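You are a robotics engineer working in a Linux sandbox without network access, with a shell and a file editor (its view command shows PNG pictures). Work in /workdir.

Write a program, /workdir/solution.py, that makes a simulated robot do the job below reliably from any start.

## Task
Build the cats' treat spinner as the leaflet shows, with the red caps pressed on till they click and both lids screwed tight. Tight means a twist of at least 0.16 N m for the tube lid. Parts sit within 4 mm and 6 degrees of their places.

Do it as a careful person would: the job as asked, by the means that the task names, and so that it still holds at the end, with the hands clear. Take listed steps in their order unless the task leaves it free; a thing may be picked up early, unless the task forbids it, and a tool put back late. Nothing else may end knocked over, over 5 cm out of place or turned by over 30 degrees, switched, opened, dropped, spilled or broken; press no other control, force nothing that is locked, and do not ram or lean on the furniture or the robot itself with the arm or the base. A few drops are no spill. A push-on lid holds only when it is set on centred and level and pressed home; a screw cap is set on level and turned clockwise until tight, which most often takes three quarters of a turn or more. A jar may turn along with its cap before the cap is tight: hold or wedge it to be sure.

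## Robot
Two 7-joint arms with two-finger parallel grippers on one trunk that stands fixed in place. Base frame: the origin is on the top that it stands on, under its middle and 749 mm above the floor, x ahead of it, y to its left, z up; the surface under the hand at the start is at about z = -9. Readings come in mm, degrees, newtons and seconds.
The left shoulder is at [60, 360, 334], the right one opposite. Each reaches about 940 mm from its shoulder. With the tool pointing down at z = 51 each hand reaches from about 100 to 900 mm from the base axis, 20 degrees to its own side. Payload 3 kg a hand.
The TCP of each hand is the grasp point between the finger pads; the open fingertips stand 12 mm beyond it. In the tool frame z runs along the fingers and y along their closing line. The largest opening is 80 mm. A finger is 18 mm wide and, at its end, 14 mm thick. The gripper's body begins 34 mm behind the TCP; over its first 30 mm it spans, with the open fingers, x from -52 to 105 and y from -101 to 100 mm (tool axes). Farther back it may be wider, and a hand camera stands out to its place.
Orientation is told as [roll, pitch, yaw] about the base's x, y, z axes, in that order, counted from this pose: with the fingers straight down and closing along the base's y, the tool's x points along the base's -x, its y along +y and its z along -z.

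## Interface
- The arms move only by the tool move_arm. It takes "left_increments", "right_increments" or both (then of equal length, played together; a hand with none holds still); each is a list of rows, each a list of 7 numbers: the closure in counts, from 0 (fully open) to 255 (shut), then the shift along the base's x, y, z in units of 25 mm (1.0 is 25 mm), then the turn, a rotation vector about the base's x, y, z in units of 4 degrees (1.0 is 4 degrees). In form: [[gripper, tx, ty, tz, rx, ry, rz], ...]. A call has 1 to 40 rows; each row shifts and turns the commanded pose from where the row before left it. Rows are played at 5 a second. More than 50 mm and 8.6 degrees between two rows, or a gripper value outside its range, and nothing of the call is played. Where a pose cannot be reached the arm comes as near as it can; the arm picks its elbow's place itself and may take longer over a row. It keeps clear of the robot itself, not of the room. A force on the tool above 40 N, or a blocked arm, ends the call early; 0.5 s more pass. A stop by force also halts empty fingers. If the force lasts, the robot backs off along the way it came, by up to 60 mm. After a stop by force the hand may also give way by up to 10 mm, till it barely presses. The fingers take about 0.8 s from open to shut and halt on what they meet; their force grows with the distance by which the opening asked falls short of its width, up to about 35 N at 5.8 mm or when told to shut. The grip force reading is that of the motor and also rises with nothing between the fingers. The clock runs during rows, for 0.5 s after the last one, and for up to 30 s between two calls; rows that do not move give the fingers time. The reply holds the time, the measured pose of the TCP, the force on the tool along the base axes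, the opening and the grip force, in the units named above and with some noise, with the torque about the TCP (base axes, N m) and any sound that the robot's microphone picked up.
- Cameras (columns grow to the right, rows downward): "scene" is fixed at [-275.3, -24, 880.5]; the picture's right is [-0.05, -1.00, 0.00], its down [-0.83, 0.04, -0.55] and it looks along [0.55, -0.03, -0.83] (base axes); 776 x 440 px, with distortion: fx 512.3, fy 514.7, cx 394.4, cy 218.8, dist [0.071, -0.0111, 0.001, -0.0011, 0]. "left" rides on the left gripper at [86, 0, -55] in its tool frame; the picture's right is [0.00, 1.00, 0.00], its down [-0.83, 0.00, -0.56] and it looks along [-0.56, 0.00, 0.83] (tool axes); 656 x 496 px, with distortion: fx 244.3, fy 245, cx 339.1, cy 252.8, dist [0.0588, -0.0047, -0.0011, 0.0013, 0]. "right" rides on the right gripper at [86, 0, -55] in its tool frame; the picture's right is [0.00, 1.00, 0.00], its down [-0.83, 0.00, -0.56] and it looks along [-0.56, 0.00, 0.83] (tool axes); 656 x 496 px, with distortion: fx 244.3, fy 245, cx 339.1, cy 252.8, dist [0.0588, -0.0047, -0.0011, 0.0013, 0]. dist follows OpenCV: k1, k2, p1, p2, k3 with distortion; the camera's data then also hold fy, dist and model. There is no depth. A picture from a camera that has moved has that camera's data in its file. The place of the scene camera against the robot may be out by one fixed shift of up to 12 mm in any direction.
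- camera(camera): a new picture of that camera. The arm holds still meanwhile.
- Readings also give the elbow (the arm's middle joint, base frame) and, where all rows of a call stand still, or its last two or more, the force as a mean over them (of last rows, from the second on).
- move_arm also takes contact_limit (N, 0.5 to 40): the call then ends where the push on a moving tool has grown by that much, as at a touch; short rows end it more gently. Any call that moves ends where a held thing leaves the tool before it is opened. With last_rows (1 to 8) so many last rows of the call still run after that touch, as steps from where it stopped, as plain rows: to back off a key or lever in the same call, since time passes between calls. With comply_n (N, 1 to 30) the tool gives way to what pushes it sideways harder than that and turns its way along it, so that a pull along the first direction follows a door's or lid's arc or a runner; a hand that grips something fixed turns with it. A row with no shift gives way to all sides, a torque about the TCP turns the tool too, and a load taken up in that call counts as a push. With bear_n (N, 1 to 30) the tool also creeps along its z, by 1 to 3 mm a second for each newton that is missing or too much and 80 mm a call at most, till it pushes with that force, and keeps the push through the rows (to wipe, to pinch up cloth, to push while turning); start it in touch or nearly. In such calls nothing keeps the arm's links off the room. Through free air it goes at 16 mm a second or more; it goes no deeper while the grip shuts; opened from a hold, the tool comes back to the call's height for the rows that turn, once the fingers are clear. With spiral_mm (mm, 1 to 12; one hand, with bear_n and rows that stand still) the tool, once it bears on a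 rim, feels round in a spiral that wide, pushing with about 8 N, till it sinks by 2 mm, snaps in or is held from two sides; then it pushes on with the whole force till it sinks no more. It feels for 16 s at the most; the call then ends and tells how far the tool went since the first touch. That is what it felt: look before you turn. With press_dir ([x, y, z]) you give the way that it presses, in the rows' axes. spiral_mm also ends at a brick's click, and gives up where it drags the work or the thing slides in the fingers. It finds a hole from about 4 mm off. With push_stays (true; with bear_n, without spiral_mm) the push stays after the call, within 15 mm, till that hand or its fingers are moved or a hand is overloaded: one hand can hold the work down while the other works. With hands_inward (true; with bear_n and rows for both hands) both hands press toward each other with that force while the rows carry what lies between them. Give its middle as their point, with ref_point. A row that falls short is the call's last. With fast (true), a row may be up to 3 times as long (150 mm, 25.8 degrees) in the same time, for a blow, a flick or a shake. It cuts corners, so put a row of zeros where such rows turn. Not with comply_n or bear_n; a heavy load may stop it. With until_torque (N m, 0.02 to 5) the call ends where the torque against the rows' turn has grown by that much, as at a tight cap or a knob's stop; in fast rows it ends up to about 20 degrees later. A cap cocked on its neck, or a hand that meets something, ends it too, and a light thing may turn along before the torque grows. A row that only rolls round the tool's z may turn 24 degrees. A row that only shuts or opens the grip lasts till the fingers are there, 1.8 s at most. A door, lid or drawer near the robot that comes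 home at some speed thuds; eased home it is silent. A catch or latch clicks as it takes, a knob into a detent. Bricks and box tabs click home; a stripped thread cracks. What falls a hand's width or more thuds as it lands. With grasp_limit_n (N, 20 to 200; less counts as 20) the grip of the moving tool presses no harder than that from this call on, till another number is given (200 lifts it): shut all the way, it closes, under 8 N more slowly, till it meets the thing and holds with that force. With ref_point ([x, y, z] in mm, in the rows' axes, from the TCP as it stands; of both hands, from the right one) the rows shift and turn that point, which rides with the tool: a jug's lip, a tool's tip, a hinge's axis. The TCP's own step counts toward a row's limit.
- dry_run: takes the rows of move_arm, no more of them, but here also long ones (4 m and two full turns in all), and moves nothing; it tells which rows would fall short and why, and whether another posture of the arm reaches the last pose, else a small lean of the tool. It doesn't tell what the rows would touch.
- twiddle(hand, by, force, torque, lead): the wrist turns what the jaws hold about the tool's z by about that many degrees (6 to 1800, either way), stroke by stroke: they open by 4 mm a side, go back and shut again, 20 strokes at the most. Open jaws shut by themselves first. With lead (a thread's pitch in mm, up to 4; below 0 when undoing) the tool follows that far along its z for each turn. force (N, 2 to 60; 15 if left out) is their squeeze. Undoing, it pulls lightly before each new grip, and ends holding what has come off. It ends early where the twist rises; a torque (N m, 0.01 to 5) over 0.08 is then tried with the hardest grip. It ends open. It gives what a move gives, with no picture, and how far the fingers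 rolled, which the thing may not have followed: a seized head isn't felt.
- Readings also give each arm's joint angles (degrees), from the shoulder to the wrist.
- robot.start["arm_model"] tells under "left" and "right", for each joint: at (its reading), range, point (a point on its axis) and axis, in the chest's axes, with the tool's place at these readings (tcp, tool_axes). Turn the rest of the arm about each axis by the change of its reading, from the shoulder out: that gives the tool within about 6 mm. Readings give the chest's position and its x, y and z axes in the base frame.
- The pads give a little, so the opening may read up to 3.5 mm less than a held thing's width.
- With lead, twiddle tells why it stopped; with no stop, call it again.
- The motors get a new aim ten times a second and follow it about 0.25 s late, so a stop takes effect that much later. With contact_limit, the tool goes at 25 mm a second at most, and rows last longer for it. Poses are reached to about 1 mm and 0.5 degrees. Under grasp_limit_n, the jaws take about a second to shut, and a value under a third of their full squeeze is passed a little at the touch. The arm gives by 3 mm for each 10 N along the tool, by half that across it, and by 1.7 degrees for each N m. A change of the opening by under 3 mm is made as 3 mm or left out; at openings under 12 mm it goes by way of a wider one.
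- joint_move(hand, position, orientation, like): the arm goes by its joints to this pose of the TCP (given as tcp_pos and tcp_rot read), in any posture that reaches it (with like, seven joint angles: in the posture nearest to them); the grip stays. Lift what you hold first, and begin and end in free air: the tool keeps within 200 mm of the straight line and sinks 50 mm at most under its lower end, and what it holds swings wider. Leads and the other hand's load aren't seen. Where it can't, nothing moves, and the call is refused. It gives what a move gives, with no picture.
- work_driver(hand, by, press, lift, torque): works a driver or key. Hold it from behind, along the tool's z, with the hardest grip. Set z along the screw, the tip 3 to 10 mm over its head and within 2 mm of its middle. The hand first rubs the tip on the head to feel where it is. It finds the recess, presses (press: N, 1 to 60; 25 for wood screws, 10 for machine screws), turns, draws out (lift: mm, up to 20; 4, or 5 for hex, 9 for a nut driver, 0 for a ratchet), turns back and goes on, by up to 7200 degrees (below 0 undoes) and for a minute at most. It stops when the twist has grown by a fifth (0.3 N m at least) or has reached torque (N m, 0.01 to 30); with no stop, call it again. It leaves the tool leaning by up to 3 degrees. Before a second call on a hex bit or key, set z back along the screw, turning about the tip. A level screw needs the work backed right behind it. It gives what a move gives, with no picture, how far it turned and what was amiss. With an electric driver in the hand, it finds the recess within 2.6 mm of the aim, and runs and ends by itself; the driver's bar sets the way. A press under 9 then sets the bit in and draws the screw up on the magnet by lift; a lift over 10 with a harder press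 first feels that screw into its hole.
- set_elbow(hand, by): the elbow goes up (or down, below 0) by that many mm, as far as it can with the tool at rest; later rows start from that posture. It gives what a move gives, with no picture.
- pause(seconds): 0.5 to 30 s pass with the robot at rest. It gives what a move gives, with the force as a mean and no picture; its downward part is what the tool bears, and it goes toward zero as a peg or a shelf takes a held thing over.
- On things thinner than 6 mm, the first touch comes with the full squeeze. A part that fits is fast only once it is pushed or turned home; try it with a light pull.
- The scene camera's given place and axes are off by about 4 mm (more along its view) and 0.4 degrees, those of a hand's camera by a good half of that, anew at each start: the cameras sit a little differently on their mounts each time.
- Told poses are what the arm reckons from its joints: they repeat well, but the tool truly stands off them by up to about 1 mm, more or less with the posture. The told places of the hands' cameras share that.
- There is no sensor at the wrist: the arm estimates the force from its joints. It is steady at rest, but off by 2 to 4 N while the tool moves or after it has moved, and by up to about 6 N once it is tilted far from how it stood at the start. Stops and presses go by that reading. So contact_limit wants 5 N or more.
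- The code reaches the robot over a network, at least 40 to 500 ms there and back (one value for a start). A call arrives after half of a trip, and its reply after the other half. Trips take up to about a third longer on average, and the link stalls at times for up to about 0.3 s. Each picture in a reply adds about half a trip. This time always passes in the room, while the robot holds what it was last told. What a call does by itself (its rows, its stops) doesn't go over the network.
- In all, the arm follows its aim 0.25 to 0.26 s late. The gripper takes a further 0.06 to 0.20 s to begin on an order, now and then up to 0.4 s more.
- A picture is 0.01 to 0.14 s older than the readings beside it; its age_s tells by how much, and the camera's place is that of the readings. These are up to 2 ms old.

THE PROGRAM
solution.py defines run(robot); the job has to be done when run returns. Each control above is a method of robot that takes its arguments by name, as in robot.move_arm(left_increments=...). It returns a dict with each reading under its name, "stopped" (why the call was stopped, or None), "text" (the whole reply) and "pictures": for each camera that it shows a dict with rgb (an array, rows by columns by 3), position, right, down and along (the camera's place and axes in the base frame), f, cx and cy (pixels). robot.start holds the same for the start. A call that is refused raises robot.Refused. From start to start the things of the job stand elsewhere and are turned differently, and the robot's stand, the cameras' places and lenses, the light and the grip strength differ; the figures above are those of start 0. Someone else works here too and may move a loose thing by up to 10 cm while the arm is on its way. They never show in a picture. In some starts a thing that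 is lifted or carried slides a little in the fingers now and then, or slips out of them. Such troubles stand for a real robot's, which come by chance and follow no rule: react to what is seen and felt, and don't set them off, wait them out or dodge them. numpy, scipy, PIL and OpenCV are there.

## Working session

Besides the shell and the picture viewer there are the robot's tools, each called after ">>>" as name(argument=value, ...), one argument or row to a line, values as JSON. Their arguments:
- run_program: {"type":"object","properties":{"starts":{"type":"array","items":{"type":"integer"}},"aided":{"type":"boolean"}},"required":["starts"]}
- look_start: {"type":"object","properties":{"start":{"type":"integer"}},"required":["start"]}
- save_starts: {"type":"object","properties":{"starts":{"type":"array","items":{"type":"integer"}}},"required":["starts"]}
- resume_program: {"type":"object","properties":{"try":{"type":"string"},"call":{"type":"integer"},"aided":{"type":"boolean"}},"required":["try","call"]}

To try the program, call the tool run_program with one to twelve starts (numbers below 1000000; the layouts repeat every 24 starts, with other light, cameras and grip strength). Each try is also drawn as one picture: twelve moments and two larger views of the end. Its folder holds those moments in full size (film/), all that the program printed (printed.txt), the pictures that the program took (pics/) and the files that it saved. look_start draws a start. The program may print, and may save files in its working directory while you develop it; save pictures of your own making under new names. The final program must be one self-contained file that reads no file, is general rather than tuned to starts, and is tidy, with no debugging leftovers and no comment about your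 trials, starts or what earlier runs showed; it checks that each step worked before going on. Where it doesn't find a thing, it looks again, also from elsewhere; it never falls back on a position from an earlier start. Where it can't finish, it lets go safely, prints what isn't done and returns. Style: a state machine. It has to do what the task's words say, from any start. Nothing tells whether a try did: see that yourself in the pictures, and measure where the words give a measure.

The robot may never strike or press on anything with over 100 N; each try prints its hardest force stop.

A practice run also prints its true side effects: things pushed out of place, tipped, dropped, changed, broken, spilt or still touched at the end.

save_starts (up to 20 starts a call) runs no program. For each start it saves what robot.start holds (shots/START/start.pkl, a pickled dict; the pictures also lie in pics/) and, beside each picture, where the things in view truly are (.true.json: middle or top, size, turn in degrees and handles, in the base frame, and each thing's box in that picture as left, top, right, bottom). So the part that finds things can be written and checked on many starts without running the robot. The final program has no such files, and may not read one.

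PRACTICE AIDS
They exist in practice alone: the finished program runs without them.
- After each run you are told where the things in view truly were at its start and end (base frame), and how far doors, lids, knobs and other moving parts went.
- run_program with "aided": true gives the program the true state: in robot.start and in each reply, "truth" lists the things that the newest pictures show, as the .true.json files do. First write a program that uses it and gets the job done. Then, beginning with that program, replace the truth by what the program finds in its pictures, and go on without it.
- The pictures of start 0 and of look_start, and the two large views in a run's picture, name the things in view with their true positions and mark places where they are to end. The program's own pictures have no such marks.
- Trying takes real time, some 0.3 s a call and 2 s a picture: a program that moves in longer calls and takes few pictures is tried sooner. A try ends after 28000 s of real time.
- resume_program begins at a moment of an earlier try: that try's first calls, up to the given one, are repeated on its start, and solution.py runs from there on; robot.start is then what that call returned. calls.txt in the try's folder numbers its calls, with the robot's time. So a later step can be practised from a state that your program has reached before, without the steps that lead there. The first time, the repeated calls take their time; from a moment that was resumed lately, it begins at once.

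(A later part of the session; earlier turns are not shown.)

```bash
cd /workdir && cat runs/011_start1/log.txt | tail -40 && echo ------- && tail -40 runs/011_start3/log.txt && wc -l src/* dev/dbg.py
```

```text
    #1 move_arm [ 457.1 -297.5  347.8] F [-0.5 -0.5 -0.2] o 80.1  ["left joints allow a turn about the tool's z of: [230.0, -100.0]"]
    #2 move_arm [ 430.  -297.3  420.3] F [ 0.5 -1.4 -0.1] o 80.1  ["right joints allow a turn about the tool's z of: [170.0, -280.0]"]
#25 41s SURVEY (38) -4.1 (13, np.int64(800))
#25 41s CHOOSE (2) upright right seat 2 cost 1.0 slant 55 open 56 at [337.6 115.6   3.8]
    #27 move_arm [ 217.7 -360.2  656.2] F [ 0.8  0.4 -0.9] o 56.0  ["right joints allow a turn about the tool's z of: [270.0, -360.0]"]
    #31 loose upright (array([-0.9, -0.9, -0.2]), -0.1) err[-0.4 -0.3 -0.4] tilt90 []
    #32 move_arm [378.8 117.   51.2] F [ 2.5 -1.   1.8] o 56.0  ["right joints allow a turn about the tool's z of: [100.0, -290.0]"]
    #34 loose upright (array([ 0.3,  0.6, -0.5]), -0.1) err[-0.1  0.2 -0.9] tilt90 []
    #35 move_arm [379.2 118.4  11.3] F [ 2.1 -1.3  5.6] o 56.0  ["right joints allow a turn about the tool's z of: [100.0, -280.0]"]
    #36 move_arm [379.4 118.6  11.2] F [-0.4 -2.1  7.6] o 39.8  ["right joints allow a turn about the tool's z of: [100.0, -280.0]"]
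    #37 move_arm [377.8 117.2 124.5] F [ 1.1 -1.4  0. ] o 39.8 h 45.9 ["right joints allow a turn about the tool's z of: [90.0, -290.0]"]
    #41 held [-1.5  0.5  0.2] [ 0.1  1.2 -0.3] ag ['0.81/116', '0.82/38'] err[-0.2  1.   0.1] tilt0 board [0. 0. 0.] err[ 0.1 -0.9 -0.6] tilt0
#41 92s CARRY (10)  SETBACK the board is not where it was
#41 92s RECOVER (0) 
#42 98s FINISH (6) 
-------
    #1 move_arm [ 450.1 -520.5  350.3] F [0. 0. 0.] o 80.0  ["left joints allow a turn about the tool's z of: [260.0, -70.0]"]
    #2 move_arm [ 429.6 -520.4  420.4] F [-2.8  0.2  0.3] o 80.0  ["right joints allow a turn about the tool's z of: [200.0, -240.0]"]
#25 30s SURVEY (33) -4.2 (43, np.int64(600))
#25 30s CHOOSE (3) upright right seat 2 cost 1.2 slant 55 open 56 at [147.3  58.7   3.6]
    #27 move_arm [ 217.7 -360.1  656.8] F [ 0.1  2.4 -1.9] o 56.0  ["right joints allow a turn about the tool's z of: [270.0, -360.0]"]
    #31 loose upright (array([ 0.9,  0.2, -0.1]), 0.0) err[-0.8 -1.1  0.6] tilt90 []
    #32 move_arm [178.1  88.   50.5] F [0.3 2.9 0.5] o 56.0  ["right joints allow a turn about the tool's z of: [110.0, -270.0]"]
    #34 loose upright (array([ 0.1,  0.1, -0.2]), 0.1) err[-0.7 -1.   0.4] tilt90 []
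    #35 move_arm [179.1  87.5  11.5] F [-0.5  0.9  0.3] o 56.0  ["right joints allow a turn about the tool's z of: [120.0, -270.0]"]
    #36 move_arm [179.1  87.5  11.6] F [-0.7  1.   0.3] o 39.6  ["right joints allow a turn about the tool's z of: [120.0, -270.0]"]
    #37 move_arm [177.3  88.8 126.3] F [-0.3 -0.1 -2. ] o 39.6 h 48.0 ["right joints allow a turn about the tool's z of: [100.0, -280.0]"]
    #41 held [-1.7 -0.6  0.4] [-0.1  0.5  0. ] ag ['0.94/116', '0.88/17'] err[-0.4  0.6  0.4] tilt1 board [0. 0. 0.] err[-2.  -0.2  0.3] tilt0
#41 73s CARRY (8)  SETBACK the board is not where it was
#41 73s RECOVER (0) 
#42 78s FINISH (5) 
  128 src/10_geometry.py
  115 src/20_parts.py
  248 src/30_arm.py
  172 src/40_vision.py
  126 src/50_finding.py
  129 src/55_bench.py
   86 src/60_hands.py
   33 src/65_eyes.py
  151 src/70_planning.py
  281 src/80_job.py
   49 dev/dbg.py
 1518 total
```

```bash
cd /workdir && cat src/10_geometry.py src/20_parts.py src/30_arm.py
```

```text
"""Builds the cats' treat spinner: three uprights, two tubes, three caps, two lids.

Lengths are in mm, angles in degrees, poses are 4 x 4 matrices in the base frame.
"""
import itertools
from collections import namedtuple
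from enum import Enum, auto

import cv2
import numpy as np
from numpy.linalg import inv, norm
from scipy.sparse.csgraph import dijkstra
from scipy.spatial.transform import Rotation

# ---------------------------------------------------------------- geometry

X, Y, Z = np.eye(3)

# A box, or a cylinder along its z; half holds the half sizes.
Solid = namedtuple("Solid", "pose half round")


def first(entry):
    return entry[0]


def shift(offset):
    pose = np.eye(4)
    pose[:3, 3] = offset
    return pose


def turn(rotation_vector):
    pose = np.eye(4)
    pose[:3, :3] = cv2.Rodrigues(np.radians(np.asarray(rotation_vector, float)))[0]
    return pose


def turn_of(pose):
    return Rotation.from_matrix(pose[..., :3, :3]).as_rotvec(degrees=True)


def place_of(pose):
    return pose[..., :3, 3]


def yaw_of(pose):
    return np.degrees(np.arctan2(pose[1, 0], pose[0, 0]))


def angle_between(a, b):
    return np.degrees(np.arctan2(norm(np.cross(a, b)), np.dot(a, b)))


def near(a, b, distance, angle):
    return norm(place_of(a) - place_of(b)) < distance and norm(turn_of(inv(a) @ b)) < angle


def apply(pose, points):
    """Points (n, 3) carried by one pose or by a stack of poses."""
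    return points @ np.swapaxes(pose[..., :3, :3], -1, -2) + pose[..., None, :3, 3]


def steps_between(a, b):
    """Poses on the straight way from a up to, but without, b."""
    offset, rotation = place_of(b) - place_of(a), turn_of(inv(a) @ b)
    count = int(max(norm(offset) / 35, norm(rotation) / 15)) + 1
    return [shift(offset * n / count) @ a @ turn(rotation * n / count) for n in range(count)]


def box(centre, size):
    return Solid(shift(centre), np.array(size) / 2, False)


def cylinder(centre, diameter, length, rotation=(0, 0, 0)):
    return Solid(shift(centre) @ turn(rotation), np.array([diameter, diameter, length]) / 2, True)


def placed(pose, solids):
    return [solid._replace(pose=pose @ solid.pose) for solid in solids]


def corners(solid):
    if solid.round:
        around = np.radians(np.arange(0, 360, 30))
        unit = [(np.cos(a), np.sin(a), z) for a in around for z in (-1, 1)]
    else:
        unit = list(itertools.product((-1, 1), repeat=3))
    return apply(solid.pose, np.array(unit) * solid.half)


def distance_to(solids, points):
    """Signed distance from each point to the nearest of the solids."""
    flat = points.reshape(-1, 3).T
    nearest = np.full(flat.shape[1], 1e4)
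    for solid in solids:
        x, y, z = np.abs(solid.pose[:3, :3].T @ (flat - solid.pose[:3, 3:]))
        if solid.round:
            x, y = np.sqrt(x * x + y * y) - solid.half[0], -1e4
        else:
            x, y = x - solid.half[0], y - solid.half[1]
        z = z - solid.half[2]
        outside = np.sqrt(np.maximum(x, 0) ** 2 + np.maximum(y, 0) ** 2 + np.maximum(z, 0) ** 2)
        inside = np.minimum(np.maximum(np.maximum(x, y), z), 0)
        nearest = np.minimum(nearest, outside + inside)
    return nearest.reshape(points.shape[:-1])


def hidden_by(solids, points, eye):
    """Which points have one of the solids between them and the eye."""
    hidden = np.zeros(len(points), bool)
    for solid in solids:
        to_solid = inv(solid.pose)
        start = apply(to_solid, points)
        ray = apply(to_solid, eye[None]) - start + 1e-9
        half = solid.half - 0.15
        one, other = (-half - start) / ray, (half - start) / ray
        enter, leave = np.minimum(one, other), np.maximum(one, other)
        if solid.round:
            a = np.sum(ray[:, :2] ** 2, 1)
            b = np.sum(ray[:, :2] * start[:, :2], 1)
            c = np.sum(start[:, :2] ** 2, 1) - half[0] ** 2
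            root = np.sqrt(np.maximum(b * b - a * c, 0))
            enter[:, 0], leave[:, 0] = (-b - root) / a, (-b + root) / a
        hidden |= np.maximum(enter.max(1), 0) < np.minimum(leave.min(1), 1)
    return hidden


# ---------------------------------------------------------------- the parts

# Points on a shape's edges, each with its direction and the two faces that meet there.
# A smooth edge shows only where it is the outline.
Edges = namedtuple("Edges", "points along face_a face_b smooth")

# A part's frame is at its middle, with the axes that it has in the finished spinner:
# x along the board and z up. The frames of board and leaflet lie on the table.
Shape = namedtuple("Shape", "solids edges")

MORTISE_PITCH = 78
BOARD_TOP = 27
MORTISE_FLOOR = 7
UPRIGHT_TOP = 142
TUBE_TOP = 153


def line_edge(start, end, face_a, face_b, smooth=False):
    start, end = np.array(start, float), np.array(end, float)
    length = norm(end - start)
    along = (end - start) / length
    return [(start + along * at, along, face_a, face_b, smooth)
            for at in np.linspace(1.5, length - 1.5, int(2.2 * np.sqrt(length)))]


def ring_edge(centre, radius, flat_face, outward=1):
    """A level circle between a flat face and a wall (outward 0: a painted circle)."""
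    radials = [turn(a * Z)[:3, 0] for a in np.linspace(0, 360, int(12 * np.sqrt(radius)), endpoint=False)]
    return [(np.add(centre, radius * r), np.cross(Z, r), flat_face, outward * r if outward else flat_face, False)
            for r in radials]


def solid_edges(solid):
    half, found = solid.half, []
    if solid.round:
        found = ring_edge(half * Z, half[0], Z) + ring_edge(-half * Z, half[0], -Z)
        for angle in range(0, 360, 6):
            before, radial, after = (turn((angle + d) * Z)[:3, 0] for d in (-3, 0, 3))
            found += line_edge(half * (radial - Z), half * (radial + Z), before, after, True)
    else:
        for along, a, b in ((X, Y, Z), (Y, Z, X), (Z, X, Y)):
            for face_a, face_b in itertools.product((a, -a), (b, -b)):
                middle = face_a + face_b
                found += line_edge(half * (middle - along), half * (middle + along), face_a, face_b)
    axes = solid.pose[:3, :3]
    return [(axes @ p + place_of(solid.pose), axes @ t, axes @ a, axes @ b, s) for p, t, a, b, s in found]


def bundle(edge_points):
    return Edges(*map(np.array, zip(*edge_points)))


def shape(solids, more_edges=()):
    """A shape from its solids, without the seams where they join."""
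    found = [edge for solid in solids for edge in solid_edges(solid)]
    edges = bundle(found)
    sharp = ~edges.smooth[:, None]
    free = np.minimum(distance_to(solids, edges.points + 0.6 * edges.face_a - 0.3 * edges.face_b * sharp),
                      distance_to(solids, edges.points + 0.6 * edges.face_b - 0.3 * edges.face_a * sharp)) > 0
    return Shape(solids, bundle(list(itertools.compress(found, free)) + list(more_edges)))


def joined(posed_shapes):
    """One shape from several, each given with its pose."""
    solids, edges = [], []
    for pose, (own_solids, (points, *directions, smooth)) in posed_shapes:
        solids += placed(pose, own_solids)
        edges.append((apply(pose, points), *(vectors @ pose[:3, :3].T for vectors in directions), smooth))
    return Shape(solids, Edges(*map(np.concatenate, zip(*edges))))


def mortise_rims():
    half = np.array([8.4, 20.4, 0])
    for index, (across, along) in itertools.product((-1, 0, 1), ((X, Y), (-X, Y), (Y, X), (-Y, X))):
        middle = (index * MORTISE_PITCH, 0, BOARD_TOP) + half * across
        yield from line_edge(middle - half * along, middle + half * along, Z, Z)


def finger_edges():
    """The lines that the hand's camera sees on its wide open fingers, in the tool frame."""
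    strokes = [[(8.75, 40, 9.3), (8.75, 49.35, 9.3), (8.75, 49.35, -5.7)],
               [(8.75, 48.5, -5.7), (-8.75, 48.5, -5.7), (-8.75, 40, -5.7)],
               [(8.75, 54.5, 9.3), (8.75, 54.5, -5.7)],
               [(8.75, 56, -6.2), (8.75, 67, -21.8), (8.75, 67, -31)],
               [(8.75, 52.7, -23), (8.75, 52.7, -31)]]
    for stroke, side in itertools.product(strokes, (-1, 1)):
        points = np.array(stroke) * (1, side, 1)
        for start, end in zip(points, points[1:]):
            yield from line_edge(start, end, X, X)


FINGERS = Shape([], bundle(finger_edges()))
LID_DOTS = np.array([12.7 * turn(angle * Z)[:3, 0] + 8 * Z for angle in (0, 120, 240)])
LID_DOT_RADIUS = 6

LEAFLET_SHEET = Solid(turn(63 * X) @ shift(148 * Y), np.array([210, 148, 1]), False)

SHAPES = {
    "leaflet": shape([LEAFLET_SHEET]),
    "board": shape([box((0, 0, BOARD_TOP / 2), (249.2, 149.2, BOARD_TOP))]
                   + [box((0, y, BOARD_TOP + 2.8), (245.4, 7.4, 5.6)) for y in (-69, 69)], mortise_rims()),
    "upright": shape([box((0, 0, -13.9), (15.6, 39.4, 106.8))]
                     + [box((0, y, 53.4), (15.6, 14.8, 27.8)) for y in (-12.3, 12.3)]),
    "tube": shape([cylinder((0, 0, -6), 44, 83), cylinder((0, 0, 41.5), 40, 12)]
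                  + [cylinder((side * x, 0, 12.5), diameter, length, 90 * Y) for side in (-1, 1)
                     for x, diameter, length in ((25.5, 14, 10), (34.25, 8, 7.5))],
                  ring_edge(47.5 * Z, 18, Z, -1)),
    "cap": shape([box((0, 0, 0), (22.2, 46.2, 16.6))]),
    "lid": shape([cylinder((0, 0, 0), 49.2, 16)],
                 [edge for dot in LID_DOTS for edge in ring_edge(dot, LID_DOT_RADIUS, Z, 0)]),
}
ON_PINS = np.abs(SHAPES["tube"].edges.points[:, 0]) > 23
PINS = Shape(SHAPES["tube"].solids, Edges(*(column[ON_PINS] for column in SHAPES["tube"].edges)))


# ---------------------------------------------------------------- the robot's shape and reach

# Link length, offset and twist of the seven joints (modified Denavit-Hartenberg).
LINKS = [(0, 333, 0), (0, 0, -90), (0, 316, 90), (82.5, 0, 90),
         (-82.5, 384, -90), (0, 0, 90), (88, 0, 90)]
LINK_POSES = [turn(twist * X) @ shift((length, 0, offset)) for length, offset, twist in LINKS]
FLANGE_TO_TOOL = shift(207 * Z) @ turn(135 * Z)
TOOL_DOWN = turn(180 * Y)
JOINT_SLACK = 3
SIDES = ("left", "right")
OTHER = dict(zip(SIDES, SIDES[::-1]))

# Balls that fill the links: link (from 0), x, y, z, radius.
ARM_BALLS = np.array([
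    (0, 0, -75, 0, 60), (0, 0, -20, 0, 64), (0, 0, -20, -70, 62), (0, 0, 0, -125, 62),
    (0, 0, 0, -180, 62), (1, 0, 0, 25, 62), (1, 0, 0, 75, 60), (1, 0, -65, 25, 62),
    (1, 0, -125, 0, 60), (1, 0, -175, 0, 60), (2, 0, 0, -95, 60), (2, 30, 10, -45, 58),
    (2, 82, 20, 0, 56), (2, 82, 60, 0, 54), (3, 0, 0, 20, 56), (3, 0, 0, 60, 54),
    (3, -45, 35, 20, 56), (3, -82, 70, 0, 58), (3, -82, 115, 0, 58), (4, 0, 0, -215, 58),
    (4, 0, 40, -170, 48), (4, 0, 75, -125, 36), (4, 0, 88, -85, 34), (4, 0, 88, -45, 40),
    (4, 0, 80, 0, 52), (4, 0, 35, 0, 52), (5, 0, 0, 5, 52), (5, 45, 10, 0, 50),
    (5, 88, 38, 0, 48), (5, 88, -10, 0, 48), (6, 0, 0, 45, 46), (6, 0, 0, 75, 46),
    (6, 35, 35, 82, 28), (6, 55, 55, 84, 24)], float)
BALL_LINK = ARM_BALLS[:, 0].astype(int)

# Balls that fill the gripper's body, the plug on its back and the camera, in the tool frame.
HAND_BALLS = np.array(
    [(0, y, -52, 20) for y in np.linspace(-86, 86, 11)]
    + [(0, y, -80, 26) for y in np.linspace(-79, 79, 7)]
    + [(-41, y, z, 13) for y in (-12, 12) for z in (-51, -70)]
    + [(93, 0, -65, 22), (72, 0, -85, 11), (52, 0, -100, 11)], float)

# The camera mast and the feet of the two arms.
ROBOT_BODY = [cylinder((0, 0, 20), 114, 60), cylinder((0, 0, 62), 84, 40),
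              box((-28, 0, 90), (190, 58, 26)), cylinder((-85, 0, 95), 76, 40),
              cylinder((-92, 0, 590), 42, 1000, (0, -10, 0))]
for foot_y in (360, -360):
    ROBOT_BODY += [cylinder((55, foot_y, 70), 160, 140), box((-15, foot_y, 65), (165, 185, 130))]


def finger_balls(opening):
    one = [(x, y, z, 3) for x in (-6, 6) for y in (3, 11.5) for z in (9, -3)]
    one += [(0, 12, -13, 10), (0, 16, -26, 12)]
    return np.array([(x, side * (opening / 2 + y), z, r) for side in (-1, 1) for x, y, z, r in one])


def hand_in_view(opening):
    """The parts of the hand that its own camera sees, in the tool frame."""
    one = [(7.3, 2, (17.5, 14.6, 15)), (15, -10, (21, 14, 9)), (19.5, -25, (21, 15, 22))]
    return ([box((0, side * (opening / 2 + y), z), size) for side in (-1, 1) for y, z, size in one]
            + [box((0, y, -65), (40, 44, 60)) for y in range(-84, 85, 42)])


def spin(radians):
    """A stack of turns about z."""
    pose = np.tile(np.eye(4), np.shape(radians) + (1, 1))
    pose[..., 0, 0] = pose[..., 1, 1] = np.cos(radians)
    pose[..., 1, 0] = np.sin(radians)
    pose[..., 0, 1] = -pose[..., 1, 0]
    return pose


class Arm:
    """Kinematics of one arm. A posture is seven joint angles as the readings give them."""

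    ZERO = np.array([0, 0, 0, 0, 0, 180, 45])

    def __init__(self, side, start):
        model = start["arm_model"][side]
        mirror = -1 if side == "left" else 1
        self.sense = np.array([mirror, 1, mirror, -1, mirror, -1, mirror])
        self.low, self.high = np.array(model["range"]).T
        self.base = shift(np.add(start["chest position"], model["point"][0]) - LINKS[0][1] * Z)

    def frames(self, postures):
        joints = spin(np.radians(np.atleast_2d(postures) * self.sense + self.ZERO))
        frame, frames = self.base, []
        for index, link in enumerate(LINK_POSES):
            frame = frame @ link @ joints[:, index]
            frames.append(frame)
        return np.stack(frames + [frame @ FLANGE_TO_TOOL], 1)

    def tool(self, posture):
        return self.frames(posture)[0, 7]

    def slack(self, postures):
        """How far each joint is from the nearer end of its range."""
        return np.minimum(postures - self.low, self.high - postures)

    def postures_for(self, tool):
        """The postures that reach a pose, with the last joint as the free parameter."""
        q7 = np.radians(np.tile(np.arange(-160, 161), 2))
        wrist = tool @ inv(FLANGE_TO_TOOL) @ spin(-q7) @ inv(LINK_POSES[6])
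        shoulder = apply(inv(wrist), place_of(self.base @ LINK_POSES[0])[None])[:, 0]
        upper, fore = complex(-82.5, -316), complex(-82.5, 384)
        cosine = (abs(upper) ** 2 + abs(fore) ** 2 - np.sum(shoulder ** 2, 1)) / (2 * abs(upper * fore))
        q4 = np.arccos(np.clip(cosine, -1, 1)) + np.angle(upper) - np.angle(fore)
        span = upper * np.exp(-1j * q4) - fore
        sine = shoulder[:, 2] / span.real
        q5 = np.arcsin(np.clip(sine, -1, 1))
        q5[len(q5) // 2:] = np.pi - q5[len(q5) // 2:]
        q6 = np.arctan2(span.imag, span.real * np.cos(q5)) - np.arctan2(shoulder[:, 1], shoulder[:, 0])
        rest = wrist @ inv(LINK_POSES[3] @ spin(q4) @ LINK_POSES[4] @ spin(q5) @ LINK_POSES[5] @ spin(q6))
        q1 = np.arctan2(rest[:, 1, 2], rest[:, 0, 2])
        q2 = np.arccos(np.clip(rest[:, 2, 2], -1, 1))
        q3 = np.arctan2(rest[:, 2, 1], -rest[:, 2, 0])
        real = (np.abs(cosine) < 1) & (np.abs(sine) < 1)
        joints = np.degrees(np.stack([q1, q2, q3, q4, q5, q6, q7], 1)[real])
        joints = np.vstack([joints, joints * [1, -1, 1, 1, 1, 1, 1] + [180, 0, 180, 0, 0, 0, 0]])
        postures = ((joints - self.ZERO) * self.sense - self.low) % 360 + self.low
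        postures = postures[self.slack(postures).min(1) > JOINT_SLACK]
        travel = np.cumsum(np.abs(np.diff(postures, axis=0, prepend=postures[:1])).max(1))
        return postures[np.unique(travel // 9, return_index=True)[1]]

    def jacobian(self, frames):
        """Tool motion per radian of each joint, with 300 mm counted as one radian."""
        axes = frames[:, :7, :3, 2] * self.sense[:, None]
        levers = place_of(frames[:, 7:]) - place_of(frames[:, :7])
        return np.swapaxes(np.concatenate([np.cross(axes, levers) / 300, axes], 2), 1, 2)

    def follow(self, postures, tool):
        """Where the postures go if the tool moves to a near pose, and which of them get there."""
        for _ in range(4):
            frames = self.frames(postures)
            error = np.hstack([(place_of(tool) - place_of(frames[:, 7])) / 300,
                               np.radians(turn_of(tool @ inv(frames[:, 7])))])
            jacobian = self.jacobian(frames)
            transposed = np.swapaxes(jacobian, 1, 2)
            step = transposed @ np.linalg.solve(jacobian @ transposed + 1e-3 * np.eye(6), error[..., None])
            postures = postures + np.degrees(step[..., 0])
        return postures, norm(error, axis=1) < 0.003

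    def dexterity(self, postures):
        return np.linalg.svd(self.jacobian(self.frames(postures)), compute_uv=False)[:, -1]

    def balls(self, postures):
        """The middles of the balls of the links, and the tool's poses."""
        frames = self.frames(postures)
        links = frames[:, BALL_LINK]
        return np.einsum("nbij,bj->nbi", links[..., :3, :3], ARM_BALLS[:, 1:4]) + place_of(links), frames[:, 7]


class Room:
    """What one arm has to keep clear of, and its ways through that."""

    WAY_GAP = 25

    def __init__(self, arm, solids, other_balls, opening, load=None):
        self.arm, self.solids, self.other_balls = arm, solids + ROBOT_BODY, other_balls
        self.tip_balls = finger_balls(opening)
        if load is not None:
            self.tip_balls = np.vstack([self.tip_balls, load])

    def tip_gap(self, tools):
        balls = self.tip_balls
        return (distance_to(self.solids, apply(tools, balls[:, :3])) - balls[:, 3]).min(-1)

    def hand_gap(self, tools):
        return (distance_to(self.solids, apply(tools, HAND_BALLS[:, :3])) - HAND_BALLS[:, 3]).min(-1)

    def arm_gap(self, postures):
        """The least gap between the links and the room, the other arm or the arm's own trunk."""
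        def between(a, a_radii, b, b_radii):
            square = np.sum(a * a, -1)[..., None] + np.sum(b * b, -1)[..., None, :]
            square = square - 2 * a @ np.swapaxes(b, -1, -2)
            return (np.sqrt(np.abs(square)) - a_radii[:, None] - b_radii).min((-1, -2))

        links, tools = self.arm.balls(postures)
        radii, moving, trunk, wrist = ARM_BALLS[:, 4], BALL_LINK > 1, BALL_LINK <= 1, BALL_LINK >= 4
        on_tool = np.vstack([HAND_BALLS, self.tip_balls])
        whole = np.concatenate([links, apply(tools, on_tool[:, :3])], 1)
        whole_radii = np.concatenate([radii, on_tool[:, 3]])
        end = np.concatenate([wrist, np.ones(len(on_tool), bool)])
        return np.min([(distance_to(self.solids, links[:, moving]) - radii[moving]).min(1),
                       between(whole, whole_radii, self.other_balls, radii) - 20,
                       between(whole[:, end], whole_radii[end], links[:, trunk], radii[trunk])], 0)

    def gap(self, postures):
        tools = self.arm.frames(postures)[:, 7]
        return np.min([self.tip_gap(tools), self.hand_gap(tools), self.arm_gap(postures)], 0)

    def postures_along(self, tools):
        """Postures for the first of these poses that can go straight on through the rest.

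        Gives them with their costs, the cheapest first.
        """
        nothing = np.zeros((0, 7)), np.zeros(0)
        tools = np.array([step for a, b in zip(tools, tools[1:]) for step in steps_between(a, b)]
                         + [tools[-1]])
        tip, hand = self.tip_gap(tools).min(), self.hand_gap(tools).min()
        if tip < 0.5 or hand < 1.5:
            return nothing
        postures = self.arm.postures_for(tools[-1])
        cost = np.zeros(len(postures))
        for tool in tools[::-1]:
            if not len(postures):
                return nothing
            postures, reached = self.arm.follow(postures, tool)
            slack, gap = self.arm.slack(postures), self.arm_gap(postures)
            dexterity = self.arm.dexterity(postures)
            cost = np.maximum(cost, 4 * np.exp(-slack / 9).sum(1) + 5 * np.exp(-np.maximum(gap, 0) / 18)
                              + 5 * np.exp(-dexterity / 0.09) + 0.6 * (postures[:, 2] / 100) ** 2)
            keep = reached & (slack.min(1) > JOINT_SLACK) & (gap > 8) & (dexterity > 0.05)
            postures, cost = postures[keep], cost[keep]
        order = np.argsort(cost)
        return postures[order], cost[order] + 2 * np.exp(-hand / 10)

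    def way(self, start, goal):
        """Postures that lead from start to goal with clear straight legs between them, or None."""
        ends = np.array([start, goal])
        end_gaps = self.gap(ends)

        def clear(a, b):
            postures = np.linspace(a, b, int(np.abs(b - a).max() / 1.5) + 2)
            from_ends = np.abs(postures[:, None] - ends).max(2)
            wanted = np.minimum(self.WAY_GAP, (end_gaps - 3 + 0.4 * from_ends).min(1))
            return bool(np.all(self.gap(postures) > wanted))

        random = np.random.default_rng(0)
        nodes, tested = ends, {}
        for spread in (0, 8, 15, 25, 25, 40, 40, 60, 90):
            if spread:
                more = start + random.uniform(-0.2, 1.2, (90, 1)).clip(0, 1) * (goal - start)
                more = np.clip(more + random.normal(0, spread, more.shape),
                               self.arm.low + 8, self.arm.high - 8)
                nodes = np.vstack([nodes, more[self.gap(more) > self.WAY_GAP + 15][:35]])
            tips = place_of(self.arm.frames(nodes)[:, 7])
            length = norm(nodes[:, None] - nodes, axis=2) + norm(tips[:, None] - tips, axis=2) / 4 + 20
            for _ in range(80):
                for (a, b), is_clear in tested.items():
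                    if not is_clear:
                        length[a, b] = length[b, a] = np.inf
                total, before = dijkstra(length, indices=1, return_predecessors=True)
                if np.isinf(total[0]):
                    break
                chain = [0]
                while chain[-1] != 1:
                    leg = (chain[-1], before[chain[-1]])
                    if leg not in tested:
                        tested[leg] = clear(*nodes[list(leg)])
                    if not tested[leg]:
                        break
                    chain.append(leg[1])
                else:
                    return nodes[chain]
        return None
```

```bash
cd /workdir && cat src/40_vision.py src/50_finding.py src/55_bench.py
```

```text
# ---------------------------------------------------------------- pictures

# Brightness and two colour differences, weighted so that shadows count for little.
CONTRAST = np.array([[0.2, 0.2, 0.2], [1, -1, 0], [0, 1, -1]], np.float32)

# The range of hue and the least saturation.
COLOURS = {"pale wood": (27.5, 42, 0.33), "orange": (12, 27.5, 0.4), "red": (-20, 12, 0.42),
           "teal": (155, 192, 0.3), "warm": (-20, 70, 0.05), "cool": (130, 250, 0.06)}


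def sample(image, pixels):
    """The image's values at an (n, m, 2) array of pixel positions."""
    return cv2.remap(image, pixels.astype(np.float32), None, cv2.INTER_LINEAR)


class View:
    """A picture with its camera. The camera's frame has x to the right, y down and z ahead."""

    def __init__(self, picture):
        self.rgb = np.asarray(picture["rgb"], np.float32)
        self.pose = shift(picture["position"])
        left, _, right = np.linalg.svd(np.transpose([picture[axis] for axis in ("right", "down", "along")]))
        self.pose[:3, :3] = left @ right
        self.focal = np.array([picture["f"], picture.get("fy", picture["f"])])
        self.centre = np.array([picture["cx"], picture["cy"]])
        self.distortion = np.array(picture.get("dist", np.zeros(5)), float)
        self.usable = np.zeros(self.rgb.shape[:2], np.uint8)
        self.usable[3:-3, 3:-3] = 1
        self.masks = {}

    def project(self, points):
        local = (points - place_of(self.pose)) @ self.pose[:3, :3]
        depth = np.maximum(local[..., 2], 0.4 * np.hypot(local[..., 0], local[..., 1]) + 1e-6)
        x, y = local[..., 0] / depth, local[..., 1] / depth
        k1, k2, p1, p2, k3 = self.distortion
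        r2 = x * x + y * y
        gain = 1 + r2 * (k1 + r2 * (k2 + r2 * k3))
        return np.stack([x * gain + 2 * p1 * x * y + p2 * (r2 + 2 * x * x),
                         y * gain + 2 * p2 * x * y + p1 * (r2 + 2 * y * y)], -1) * self.focal + self.centre

    def shows(self, points):
        return sample(self.usable, self.project(points)[None])[0] > 0

    def blank_out(self, solids):
        """Marks what these solids cover as not usable."""
        for solid in solids:
            hull = cv2.convexHull(np.rint(self.project(corners(solid))).astype(np.int32))
            cv2.fillConvexPoly(self.usable, hull, 0)
            cv2.polylines(self.usable, [hull], True, 0, 3)

    def balance(self, table_points):
        """Takes the colour cast out, so that the table top comes out grey."""
        colours = sample(self.rgb, self.project(table_points)[None])[0][self.shows(table_points)] + 1
        greyish = colours[(colours.min(1) > 0.72 * colours.max(1)) & (colours.max(1) < 250)]
        if len(greyish) > 30:
            self.rgb = self.rgb / np.median(greyish / greyish.mean(1, keepdims=True), 0)

    def mask(self, colour):
        """Where the picture has that colour; white is told by the brightness."""
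        if colour not in self.masks:
            smooth = cv2.GaussianBlur(self.rgb, (0, 0), 1.5 if colour in ("warm", "cool") else 0.6)
            hue, saturation, value = cv2.split(cv2.cvtColor(smooth, cv2.COLOR_RGB2HSV))
            if colour == "white":
                self.masks[colour] = np.log(smooth[..., 0] + 20) - 5 - saturation * (value > 60)
            else:
                low, high, least = COLOURS[colour]
                self.masks[colour] = np.float32(((hue - low) % 360 < high - low) & (saturation > least))
        return self.masks[colour]

    def edges_seen(self, outline, pose, others=()):
        """The points and directions, in the base frame, of those edges that this view shows."""
        edges, eye = outline.edges, place_of(inv(pose) @ self.pose)
        rays = eye - edges.points
        rays /= norm(rays, axis=1, keepdims=True)
        a, b = np.sum(rays * edges.face_a, 1), np.sum(rays * edges.face_b, 1)
        index = np.flatnonzero((a * b <= 0) | (~edges.smooth & (np.minimum(a, b) > 0.15)))
        index = index[~hidden_by(outline.solids, edges.points[index], eye)]
        points, along = apply(pose, edges.points[index]), edges.along[index] @ pose[:3, :3].T
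        if not len(points):
            return points, along
        keep = self.shows(points) & ~hidden_by(others, points, place_of(self.pose))
        return points[keep], along[keep]

    def normals(self, points, along):
        tangents = self.project(points + 0.1 * along) - self.project(points)
        return tangents[:, ::-1] * (1, -1) / (norm(tangents, axis=1, keepdims=True) + 1e-9)

    def edge_strength(self, pixels, normals, offsets):
        """The contrast across each edge point, at these offsets along its normal."""
        def colours(further):
            across = pixels[:, None] + normals[:, None] * (offsets + further)[:, None]
            beside = normals[:, None, ::-1] * (1, -1)
            return np.mean([sample(self.rgb, across + side * beside) for side in (-1, 0, 1)], 0)

        before, after = colours(-0.9), colours(0.9)
        brightness = cv2.blur((before + after).max(2) / 2, (25, 1), borderType=cv2.BORDER_REPLICATE)
        return norm((after - before) @ CONTRAST.T, axis=2), brightness + 30


# ---------------------------------------------------------------- fitting shapes to edges

# agreement is the share of the edge points that lie on an edge in the pictures.
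Fit = namedtuple("Fit", "pose agreement count")


def nudge(frame, step):
    """The motion by a shift and a turn (six numbers) along and about the axes of a frame."""
    return frame @ shift(step[:3]) @ turn(step[3:]) @ inv(frame)


def edge_slopes(view, points, normals, frame):
    """By how many pixels each edge point moves along its normal for each kind of nudge."""
    pixels = view.project(points)
    return np.transpose([np.sum((view.project(apply(nudge(frame, 0.05 * step), points)) - pixels) * normals, 1)
                         for step in np.eye(6)]) / 0.05


def fit_edges(views, outline, pose, frame, leeway, others=(), reaches=(4, 3, 2, 1.5, 1.5)):
    """Moves a shape onto the edges nearest to it, by about leeway (six numbers, in a frame) at most."""
    leeway, total, agreement, count = np.array(leeway, float), np.zeros(6), 0, 0
    for reach in reaches:
        slopes, misses, weights = [], [], []
        for view in views:
            points, along = view.edges_seen(outline, nudge(frame, total * leeway) @ pose, others)
            if len(points) < 5:
                continue
            normals, offsets = view.normals(points, along), np.arange(-2 * reach, 2 * reach + 0.1, 0.5)
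            strength, brightness = view.edge_strength(view.project(points), normals, offsets)
            is_peak = (strength[:, 1:-1] >= strength[:, :-2]) & (strength[:, 1:-1] > strength[:, 2:])
            merit = np.tanh(strength / brightness / 0.25) * np.exp(-0.5 * (offsets / reach) ** 2)
            rows, best = np.arange(len(points)), np.argmax(merit[:, 1:-1] * is_peak, 1)
            before, peak, after = (strength[rows, best + n] for n in range(3))
            between = (after - before) / np.maximum(2 * peak - before - after, 1e-6) / 4
            misses.append(offsets[best + 1] + between.clip(-0.5, 0.5))
            weights.append(is_peak[rows, best] * np.tanh(peak / brightness[rows, best] / 0.08) ** 2)
            slopes.append(edge_slopes(view, points, normals, frame) * leeway)
        if not slopes:
            return Fit(pose, 0, 0)
        slopes, misses, weights = map(np.concatenate, (slopes, misses, weights))
        step = np.zeros(6)
        for tolerance in reach * np.array([1, 0.6, 0.4, 0.4]):
            trust = weights / (1 + ((misses - slopes @ step) / tolerance) ** 2) ** 2
            step = np.linalg.solve(slopes.T * trust @ slopes + np.eye(6), slopes.T * trust @ misses - total)
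        total += step
        agreement, count = np.mean((np.abs(misses - slopes @ step) < 1) & (weights > 0.12)), len(misses)
    return Fit(nudge(frame, total * leeway) @ pose, agreement, count)


def seek_edges(views, outline, pose, frame, leeway, others=()):
    """Like fit_edges, but first tries poses all over the leeway for the one that lies on most edges."""
    leeway = np.array(leeway, float)
    steps = np.random.default_rng(0).uniform(-1, 1, (6000, 6))
    steps[::2] *= 0.4
    merit, count = np.zeros(len(steps)), 0
    for view in views:
        points, along = view.edges_seen(outline, pose, others)
        if len(points) < 5:
            continue
        normals, offsets = view.normals(points, along), np.arange(-45, 45.1, 0.5)
        strength, brightness = view.edge_strength(view.project(points), normals, offsets)
        strength = cv2.dilate(np.tanh(strength / brightness / 0.15), np.ones((1, 3)))
        strength = cv2.GaussianBlur(strength, (9, 1), 1.5)
        moves = (steps * leeway) @ edge_slopes(view, points, normals, frame).T
        columns = np.rint(2 * (moves - offsets[0])).astype(int).clip(0, len(offsets) - 1)
        merit += strength[np.arange(len(points)), columns].sum(1)
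        count += len(points)
    best = np.argsort(0.01 * count * norm(steps, axis=1) - merit)[:3]
    fits = [fit_edges(views, outline, nudge(frame, step * leeway * (leeway >= 1)) @ pose, frame, leeway, others)
            for step in [np.zeros(6), *steps[best]]]
    return max(fits, key=lambda fit: fit.agreement + 0.02 * (fit is fits[0]))


# ---------------------------------------------------------------- finding things on the table

# How each thing lies on the table, from the spot under its middle.
LIES = {"board": [np.eye(4)], "leaflet": [np.eye(4)],
        "upright": [shift(8 * Z) @ turn(90 * Y)],
        "tube": [shift(47.5 * Z)],
        "cap": [shift(8.5 * Z)],
        "lid": [shift(8 * Z)]}


def grid(low, high, cell, height=0):
    x, y = np.meshgrid(*(np.arange(a, b + cell / 2, cell) for a, b in zip(low, high)), indexing="ij")
    return np.stack([x, y, np.full(x.shape, height)], -1)


def pattern(kind, lie):
    """Points that should show a thing's colour, and points that should not."""
    if kind == "leaflet":
        points = grid((-235, -160), (235, 175), 10).reshape(-1, 3)
        points = points[np.isin(points[:, 1], (-160, -130, -10, 130, 170))]
        inside = np.all(np.abs(points) < LEAFLET_SHEET.half, 1)
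        return apply(LEAFLET_SHEET.pose, points[inside]), apply(LEAFLET_SHEET.pose, points[~inside])
    solids = placed(lie, SHAPES[kind].solids)
    extent = np.vstack([corners(solid) for solid in solids]).max(0)
    top = BOARD_TOP if kind == "board" else extent[2]
    points = np.vstack([grid(-extent[:2] - 10, extent[:2] + 10, 1.5, height).reshape(-1, 3)
                        for height in np.arange(round(top) - 1, 0, -40)])
    distance = distance_to(solids, points)
    inside, outside = distance < 0, (distance > 3) & (distance < 10)
    if kind == "lid" and lie[2, 2] > 0:
        dotted = norm(points[:, None, :2] - LID_DOTS[:, :2], axis=2).min(1) < LID_DOT_RADIUS
        return points[inside & ~dotted], np.vstack([points[dotted], points[outside][::7]])
    return points[inside], points[outside]


class TopView:
    """Maps of an area from above, at any height, as the mean of what several views show there."""

    def __init__(self, views, table, low, high, cell):
        self.views, self.cell, self.spots, self.layers = views, cell, grid(low, high, cell, table), {}

    def layer(self, colour, height):
        if (colour, height) not in self.layers:
            total, count = 0, 0.05
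            for view in self.views:
                pixels = view.project(self.spots + height * Z)
                usable = np.float32(sample(view.usable, pixels))
                total, count = total + usable * sample(view.mask(colour), pixels), count + usable
            self.layers[colour, height] = total / count
        return self.layers[colour, height]

    def match(self, colour, inside, outside, yaw):
        """For each spot, how much more of the colour the one set of points shows than the other."""
        points = apply(turn(yaw * Z), np.vstack([inside, outside]))
        weights = np.repeat([1 / len(inside), -1 / len(outside)], [len(inside), len(outside)])
        cells, heights = np.rint(points[:, :2] / self.cell).astype(int), np.rint(points[:, 2])
        reach, score = np.abs(cells).max(0), 0
        for height in np.unique(heights):
            kernel = np.zeros(2 * reach + 1, np.float32)
            np.add.at(kernel, tuple((cells + reach)[heights == height].T), weights[heights == height])
            score += cv2.filter2D(self.layer(colour, height), -1, kernel, borderType=cv2.BORDER_CONSTANT)
        return score

    def candidates(self, kind, colour, lie, others, count):
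        """The best matching poses of a thing in that lie and outside the others, with their scores."""
        inside, outside = pattern(kind, lie)
        yaws = {"leaflet": range(-150, -10, 4), "board": range(0, 180, 4), "lid": range(0, 120, 15),
                "upright": range(0, 360, 9)}.get(kind, range(0, 180, 15))
        best, best_yaw = np.zeros(self.spots.shape[:2]), np.zeros(self.spots.shape[:2])
        for yaw in yaws:
            score = self.match(colour, inside, outside, yaw)
            best_yaw[score > best] = yaw
            best = np.maximum(best, score)
        likely = best > 0.25
        best[likely] *= distance_to(others, self.spots[likely] + 8 * Z) > 5
        for _ in range(count):
            cell = np.unravel_index(np.argmax(best), best.shape)
            if best[cell] <= 0.25:
                break
            yield best[cell], shift(self.spots[cell]) @ turn(best_yaw[cell] * Z) @ lie
            best[norm(self.spots - self.spots[cell], axis=2) < (40 if kind == "upright" else 26)] = 0

    def wall(self):
        """Bearing and distance of the line where the table gives way to the darker, bluish wall."""
        seen = np.any([sample(view.usable, view.project(self.spots)) for view in self.views], 0)
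        seen &= self.layer("warm", 0) < 0.1

        def rise(colour, strips, width):
            total, count = (np.convolve(np.bincount(strips, weights, 400), np.ones(width))
                            for weights in (self.layer(colour, 0)[seen], None))
            mean, enough = total / (count + 1e-6), np.tanh(count / width / 60)
            return ((np.roll(mean, -width) - mean) * np.roll(enough, -width) * enough)[70:220]

        lines = []
        for bearing in range(-30, 75):
            strips = (self.spots[seen] @ turn(bearing * Z)[:3, 0] / 5).clip(0).astype(int)
            score = rise("cool", strips, 10) - 2 * rise("white", strips, 2)
            lines.append((score.max(), bearing, 5 * (71 + score.argmax())))
        return max(lines)[1:] if max(lines)[0] > 0.25 else None


def with_pins(view, pose, others):
    """A tube's pose, turned about its axis to where the view shows its pins."""
    fits = [fit_edges([view], PINS, pose @ turn(angle * Z), pose, (0.1, 0.1, 0.1, 0.01, 0.01, 8), others, (3, 2, 1))
            for angle in range(-88, 90, 8)]
    return max(fits, key=lambda fit: fit.agreement * fit.count ** 0.3).pose


def settle(views, kind, pose, others):
    """Fits a thing that lies on the table near this pose, in each of the views that show it best."""
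    outline, frame, fits = SHAPES[kind], shift(place_of(pose)), []
    leeway = (8, 8, 14, 0.01, 0.01, 4) if kind == "board" else (6, 6, 0.5, 0.01, 0.01, 9)
    shown = [len(view.edges_seen(outline, pose, others)[0]) / norm(place_of(view.pose) - place_of(pose))
             for view in views]
    for index in np.argsort(shown)[-5 if kind == "board" else -3:]:
        if shown[index] >= 0.6 * max(shown):
            found = seek_edges([views[index]], outline, pose, frame, leeway, others).pose
            if kind == "tube":
                found = with_pins(views[index], found, others)
            fits.append(fit_edges([views[index]], outline, found, frame, np.divide(leeway, 3), others))
    typical = max(fits, key=lambda fit: sum(abs(fit.pose[:3, 0] @ other.pose[:3, 0]) for other in fits))
    place = np.median([place_of(fit.pose) for fit in fits], 0)
    return Fit(shift(place - place_of(typical.pose)) @ typical.pose,
               np.median([fit.agreement for fit in fits]), typical.count)


# ---------------------------------------------------------------- what is known of the bench

# The places of the parts on the board, in the leaflet's order of work.
SEATS = {kind: [shift((index * MORTISE_PITCH, 0, height)) for index in indices]
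         for kind, indices, height in (("upright", (-1, 0, 1), 74.5), ("tube", (-0.5, 0.5), 105.5),
                                       ("cap", (-1, 0, 1), 141.5), ("lid", (-0.5, 0.5), 153.5))}
WHOLE_TABLE = np.array([(-250, -1000), (950, 700)])


def beyond(bearing, distance):
    """All the space behind an upright plane."""
    return Solid(turn(bearing * Z) @ shift((distance + 500) * X), np.array([500, 2000, 2000]), False)


class Thing:
    """pose is None while it is not known; seat is None while the thing is loose."""

    def __init__(self, kind, colour):
        self.kind, self.colour, self.pose, self.seat = kind, colour, None, None

    def solids(self):
        if self.kind == "leaflet":
            return placed(self.pose, [LEAFLET_SHEET, box((0, 165, 130), (420, 60, 260))])
        return placed(self.pose, SHAPES[self.kind].solids)


class Bench:
    def __init__(self):
        self.table, self.wall = 0, None
        self.board, self.leaflet = Thing("board", "pale wood"), Thing("leaflet", "warm")
        self.parts = [Thing(kind, colour) for kind, colour, count in (
            ("upright", "orange", 3), ("tube", "teal", 1), ("tube", "orange", 1),
            ("cap", "red", 3), ("lid", "white", 2)) for _ in range(count)]
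        self.things = [self.board, self.leaflet] + self.parts

    def missing(self):
        return [thing for thing in self.things if thing.pose is None]

    def loose(self):
        return [part for part in self.parts if part.pose is not None and part.seat is None]

    def fitted(self):
        return [part for part in self.parts if part.seat is not None]

    def open_seats(self, kind):
        taken = [part.seat for part in self.fitted() if part.kind == kind]
        return [seat for seat in range(len(SEATS[kind])) if seat not in taken]

    def solids(self, *without):
        return [solid for thing in self.things if thing.pose is not None and thing not in without
                for solid in thing.solids()]

    def bounds(self):
        """The space that the arms stay out of: all but a little, until the bench has been seen."""
        if self.wall is None or self.leaflet.pose is None:
            return [beyond(0, 700), beyond(28, 620), beyond(55, 530), box((1300, 0, 0), (1800, 3000, 560))]
        bearing, distance = self.wall
        places = np.array([place_of(thing.pose) for thing in self.things if thing.pose is not None])
        return [beyond(bearing, distance - 8)] + [
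            beyond(side, max(780, 170 + (places @ turn(side * Z)[:3, 0]).max()))
            for side in (bearing - 90, bearing + 90)]

    def obstacles(self, *without, floor=0):
        return self.bounds() + self.solids(*without) + [box((0, 0, self.table + floor - 200), (4000, 4000, 400))]

    def bare_table(self, eye):
        """Points of the empty table top round the spot under a camera."""
        reach = 1.2 * (eye[2] - self.table) + 100
        points = grid(eye[:2] - reach, eye[:2] + reach, reach / 30, self.table).reshape(-1, 3)
        points = points[(points[:, 0] > 100) & (np.abs(points[:, 1]) < 560)]
        return points[distance_to(self.bounds()[:3] + self.solids() + ROBOT_BODY, points) > 25]

    def find(self, views, things, area=WHOLE_TABLE):
        """Looks for these things in an area, and notes the poses of those that it finds."""
        top = None
        for thing in things:
            large = thing in (self.board, self.leaflet)
            if large or top is None or top.cell > 3:
                top = TopView(views, self.table, *area, 6 if large else 2.5)
            others, best = self.solids(thing, *(self.fitted() if large else ())) + ROBOT_BODY, 0.55
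            for lie in LIES[thing.kind]:
                for score, pose in top.candidates(thing.kind, thing.colour, lie, others, 1 if large else 4):
                    if thing is self.leaflet:
                        fit = Fit(pose, score, 0)
                    else:
                        fit = settle(views, thing.kind, pose, others)
                    if fit.agreement > best:
                        best = fit.agreement
                        self.put(thing, fit.pose)

    def put(self, thing, pose):
        """Notes a thing's pose; what is fitted to the board goes with it."""
        if thing is self.board:
            self.table = place_of(pose)[2]
            for part in self.fitted():
                part.pose = pose @ part.on_board
        thing.pose = pose

    def fit(self, part, seat, pose):
        part.seat, part.pose, part.on_board = seat, pose, inv(self.board.pose) @ pose

    def track_board(self, view, spot):
        """Brings the pose of the board and all that is on it up to date, most exactly at that spot."""
        built = [self.board] + self.fitted()
        outline = joined([(inv(self.board.pose) @ thing.pose, SHAPES[thing.kind]) for thing in built])
        fit = seek_edges([view], outline, self.board.pose, shift(spot), (3, 3, 2, 0.3, 0.3, 1.5),
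                         self.solids(*built) + ROBOT_BODY)
        self.last = fit
        if fit.agreement < 0.45 or fit.count < 80:
            return False
        self.put(self.board, nudge(shift(spot), [0, 0, 0, *np.degrees(np.cross(fit.pose[:3, 2], Z))]) @ fit.pose)
        return True

    def track_loose(self, view, wanted):
        """Brings the loose parts that a view shows well up to date, and above all the wanted one."""
        for part in self.loose():
            outline, others, place = SHAPES[part.kind], self.solids(part) + ROBOT_BODY, place_of(part.pose)
            points = np.vstack([corners(solid) for solid in part.solids()])
            if part is not wanted and (norm(place - place_of(view.pose)) > 350 or not view.shows(points).all()
                                       or hidden_by(others, points, place_of(view.pose)).any()):
                continue
            fit = seek_edges([view], outline, part.pose, shift(place), (3, 3, 0.3, 0.01, 0.01, 4), others)
            if fit.agreement < (0.5 if part is wanted else 0.35):
                part.pose = None
                self.find([view], [part], (place[:2] - 180, place[:2] + 180))
            elif part is wanted:
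                part.pose = with_pins(view, fit.pose, others) if part.kind == "tube" else fit.pose
```

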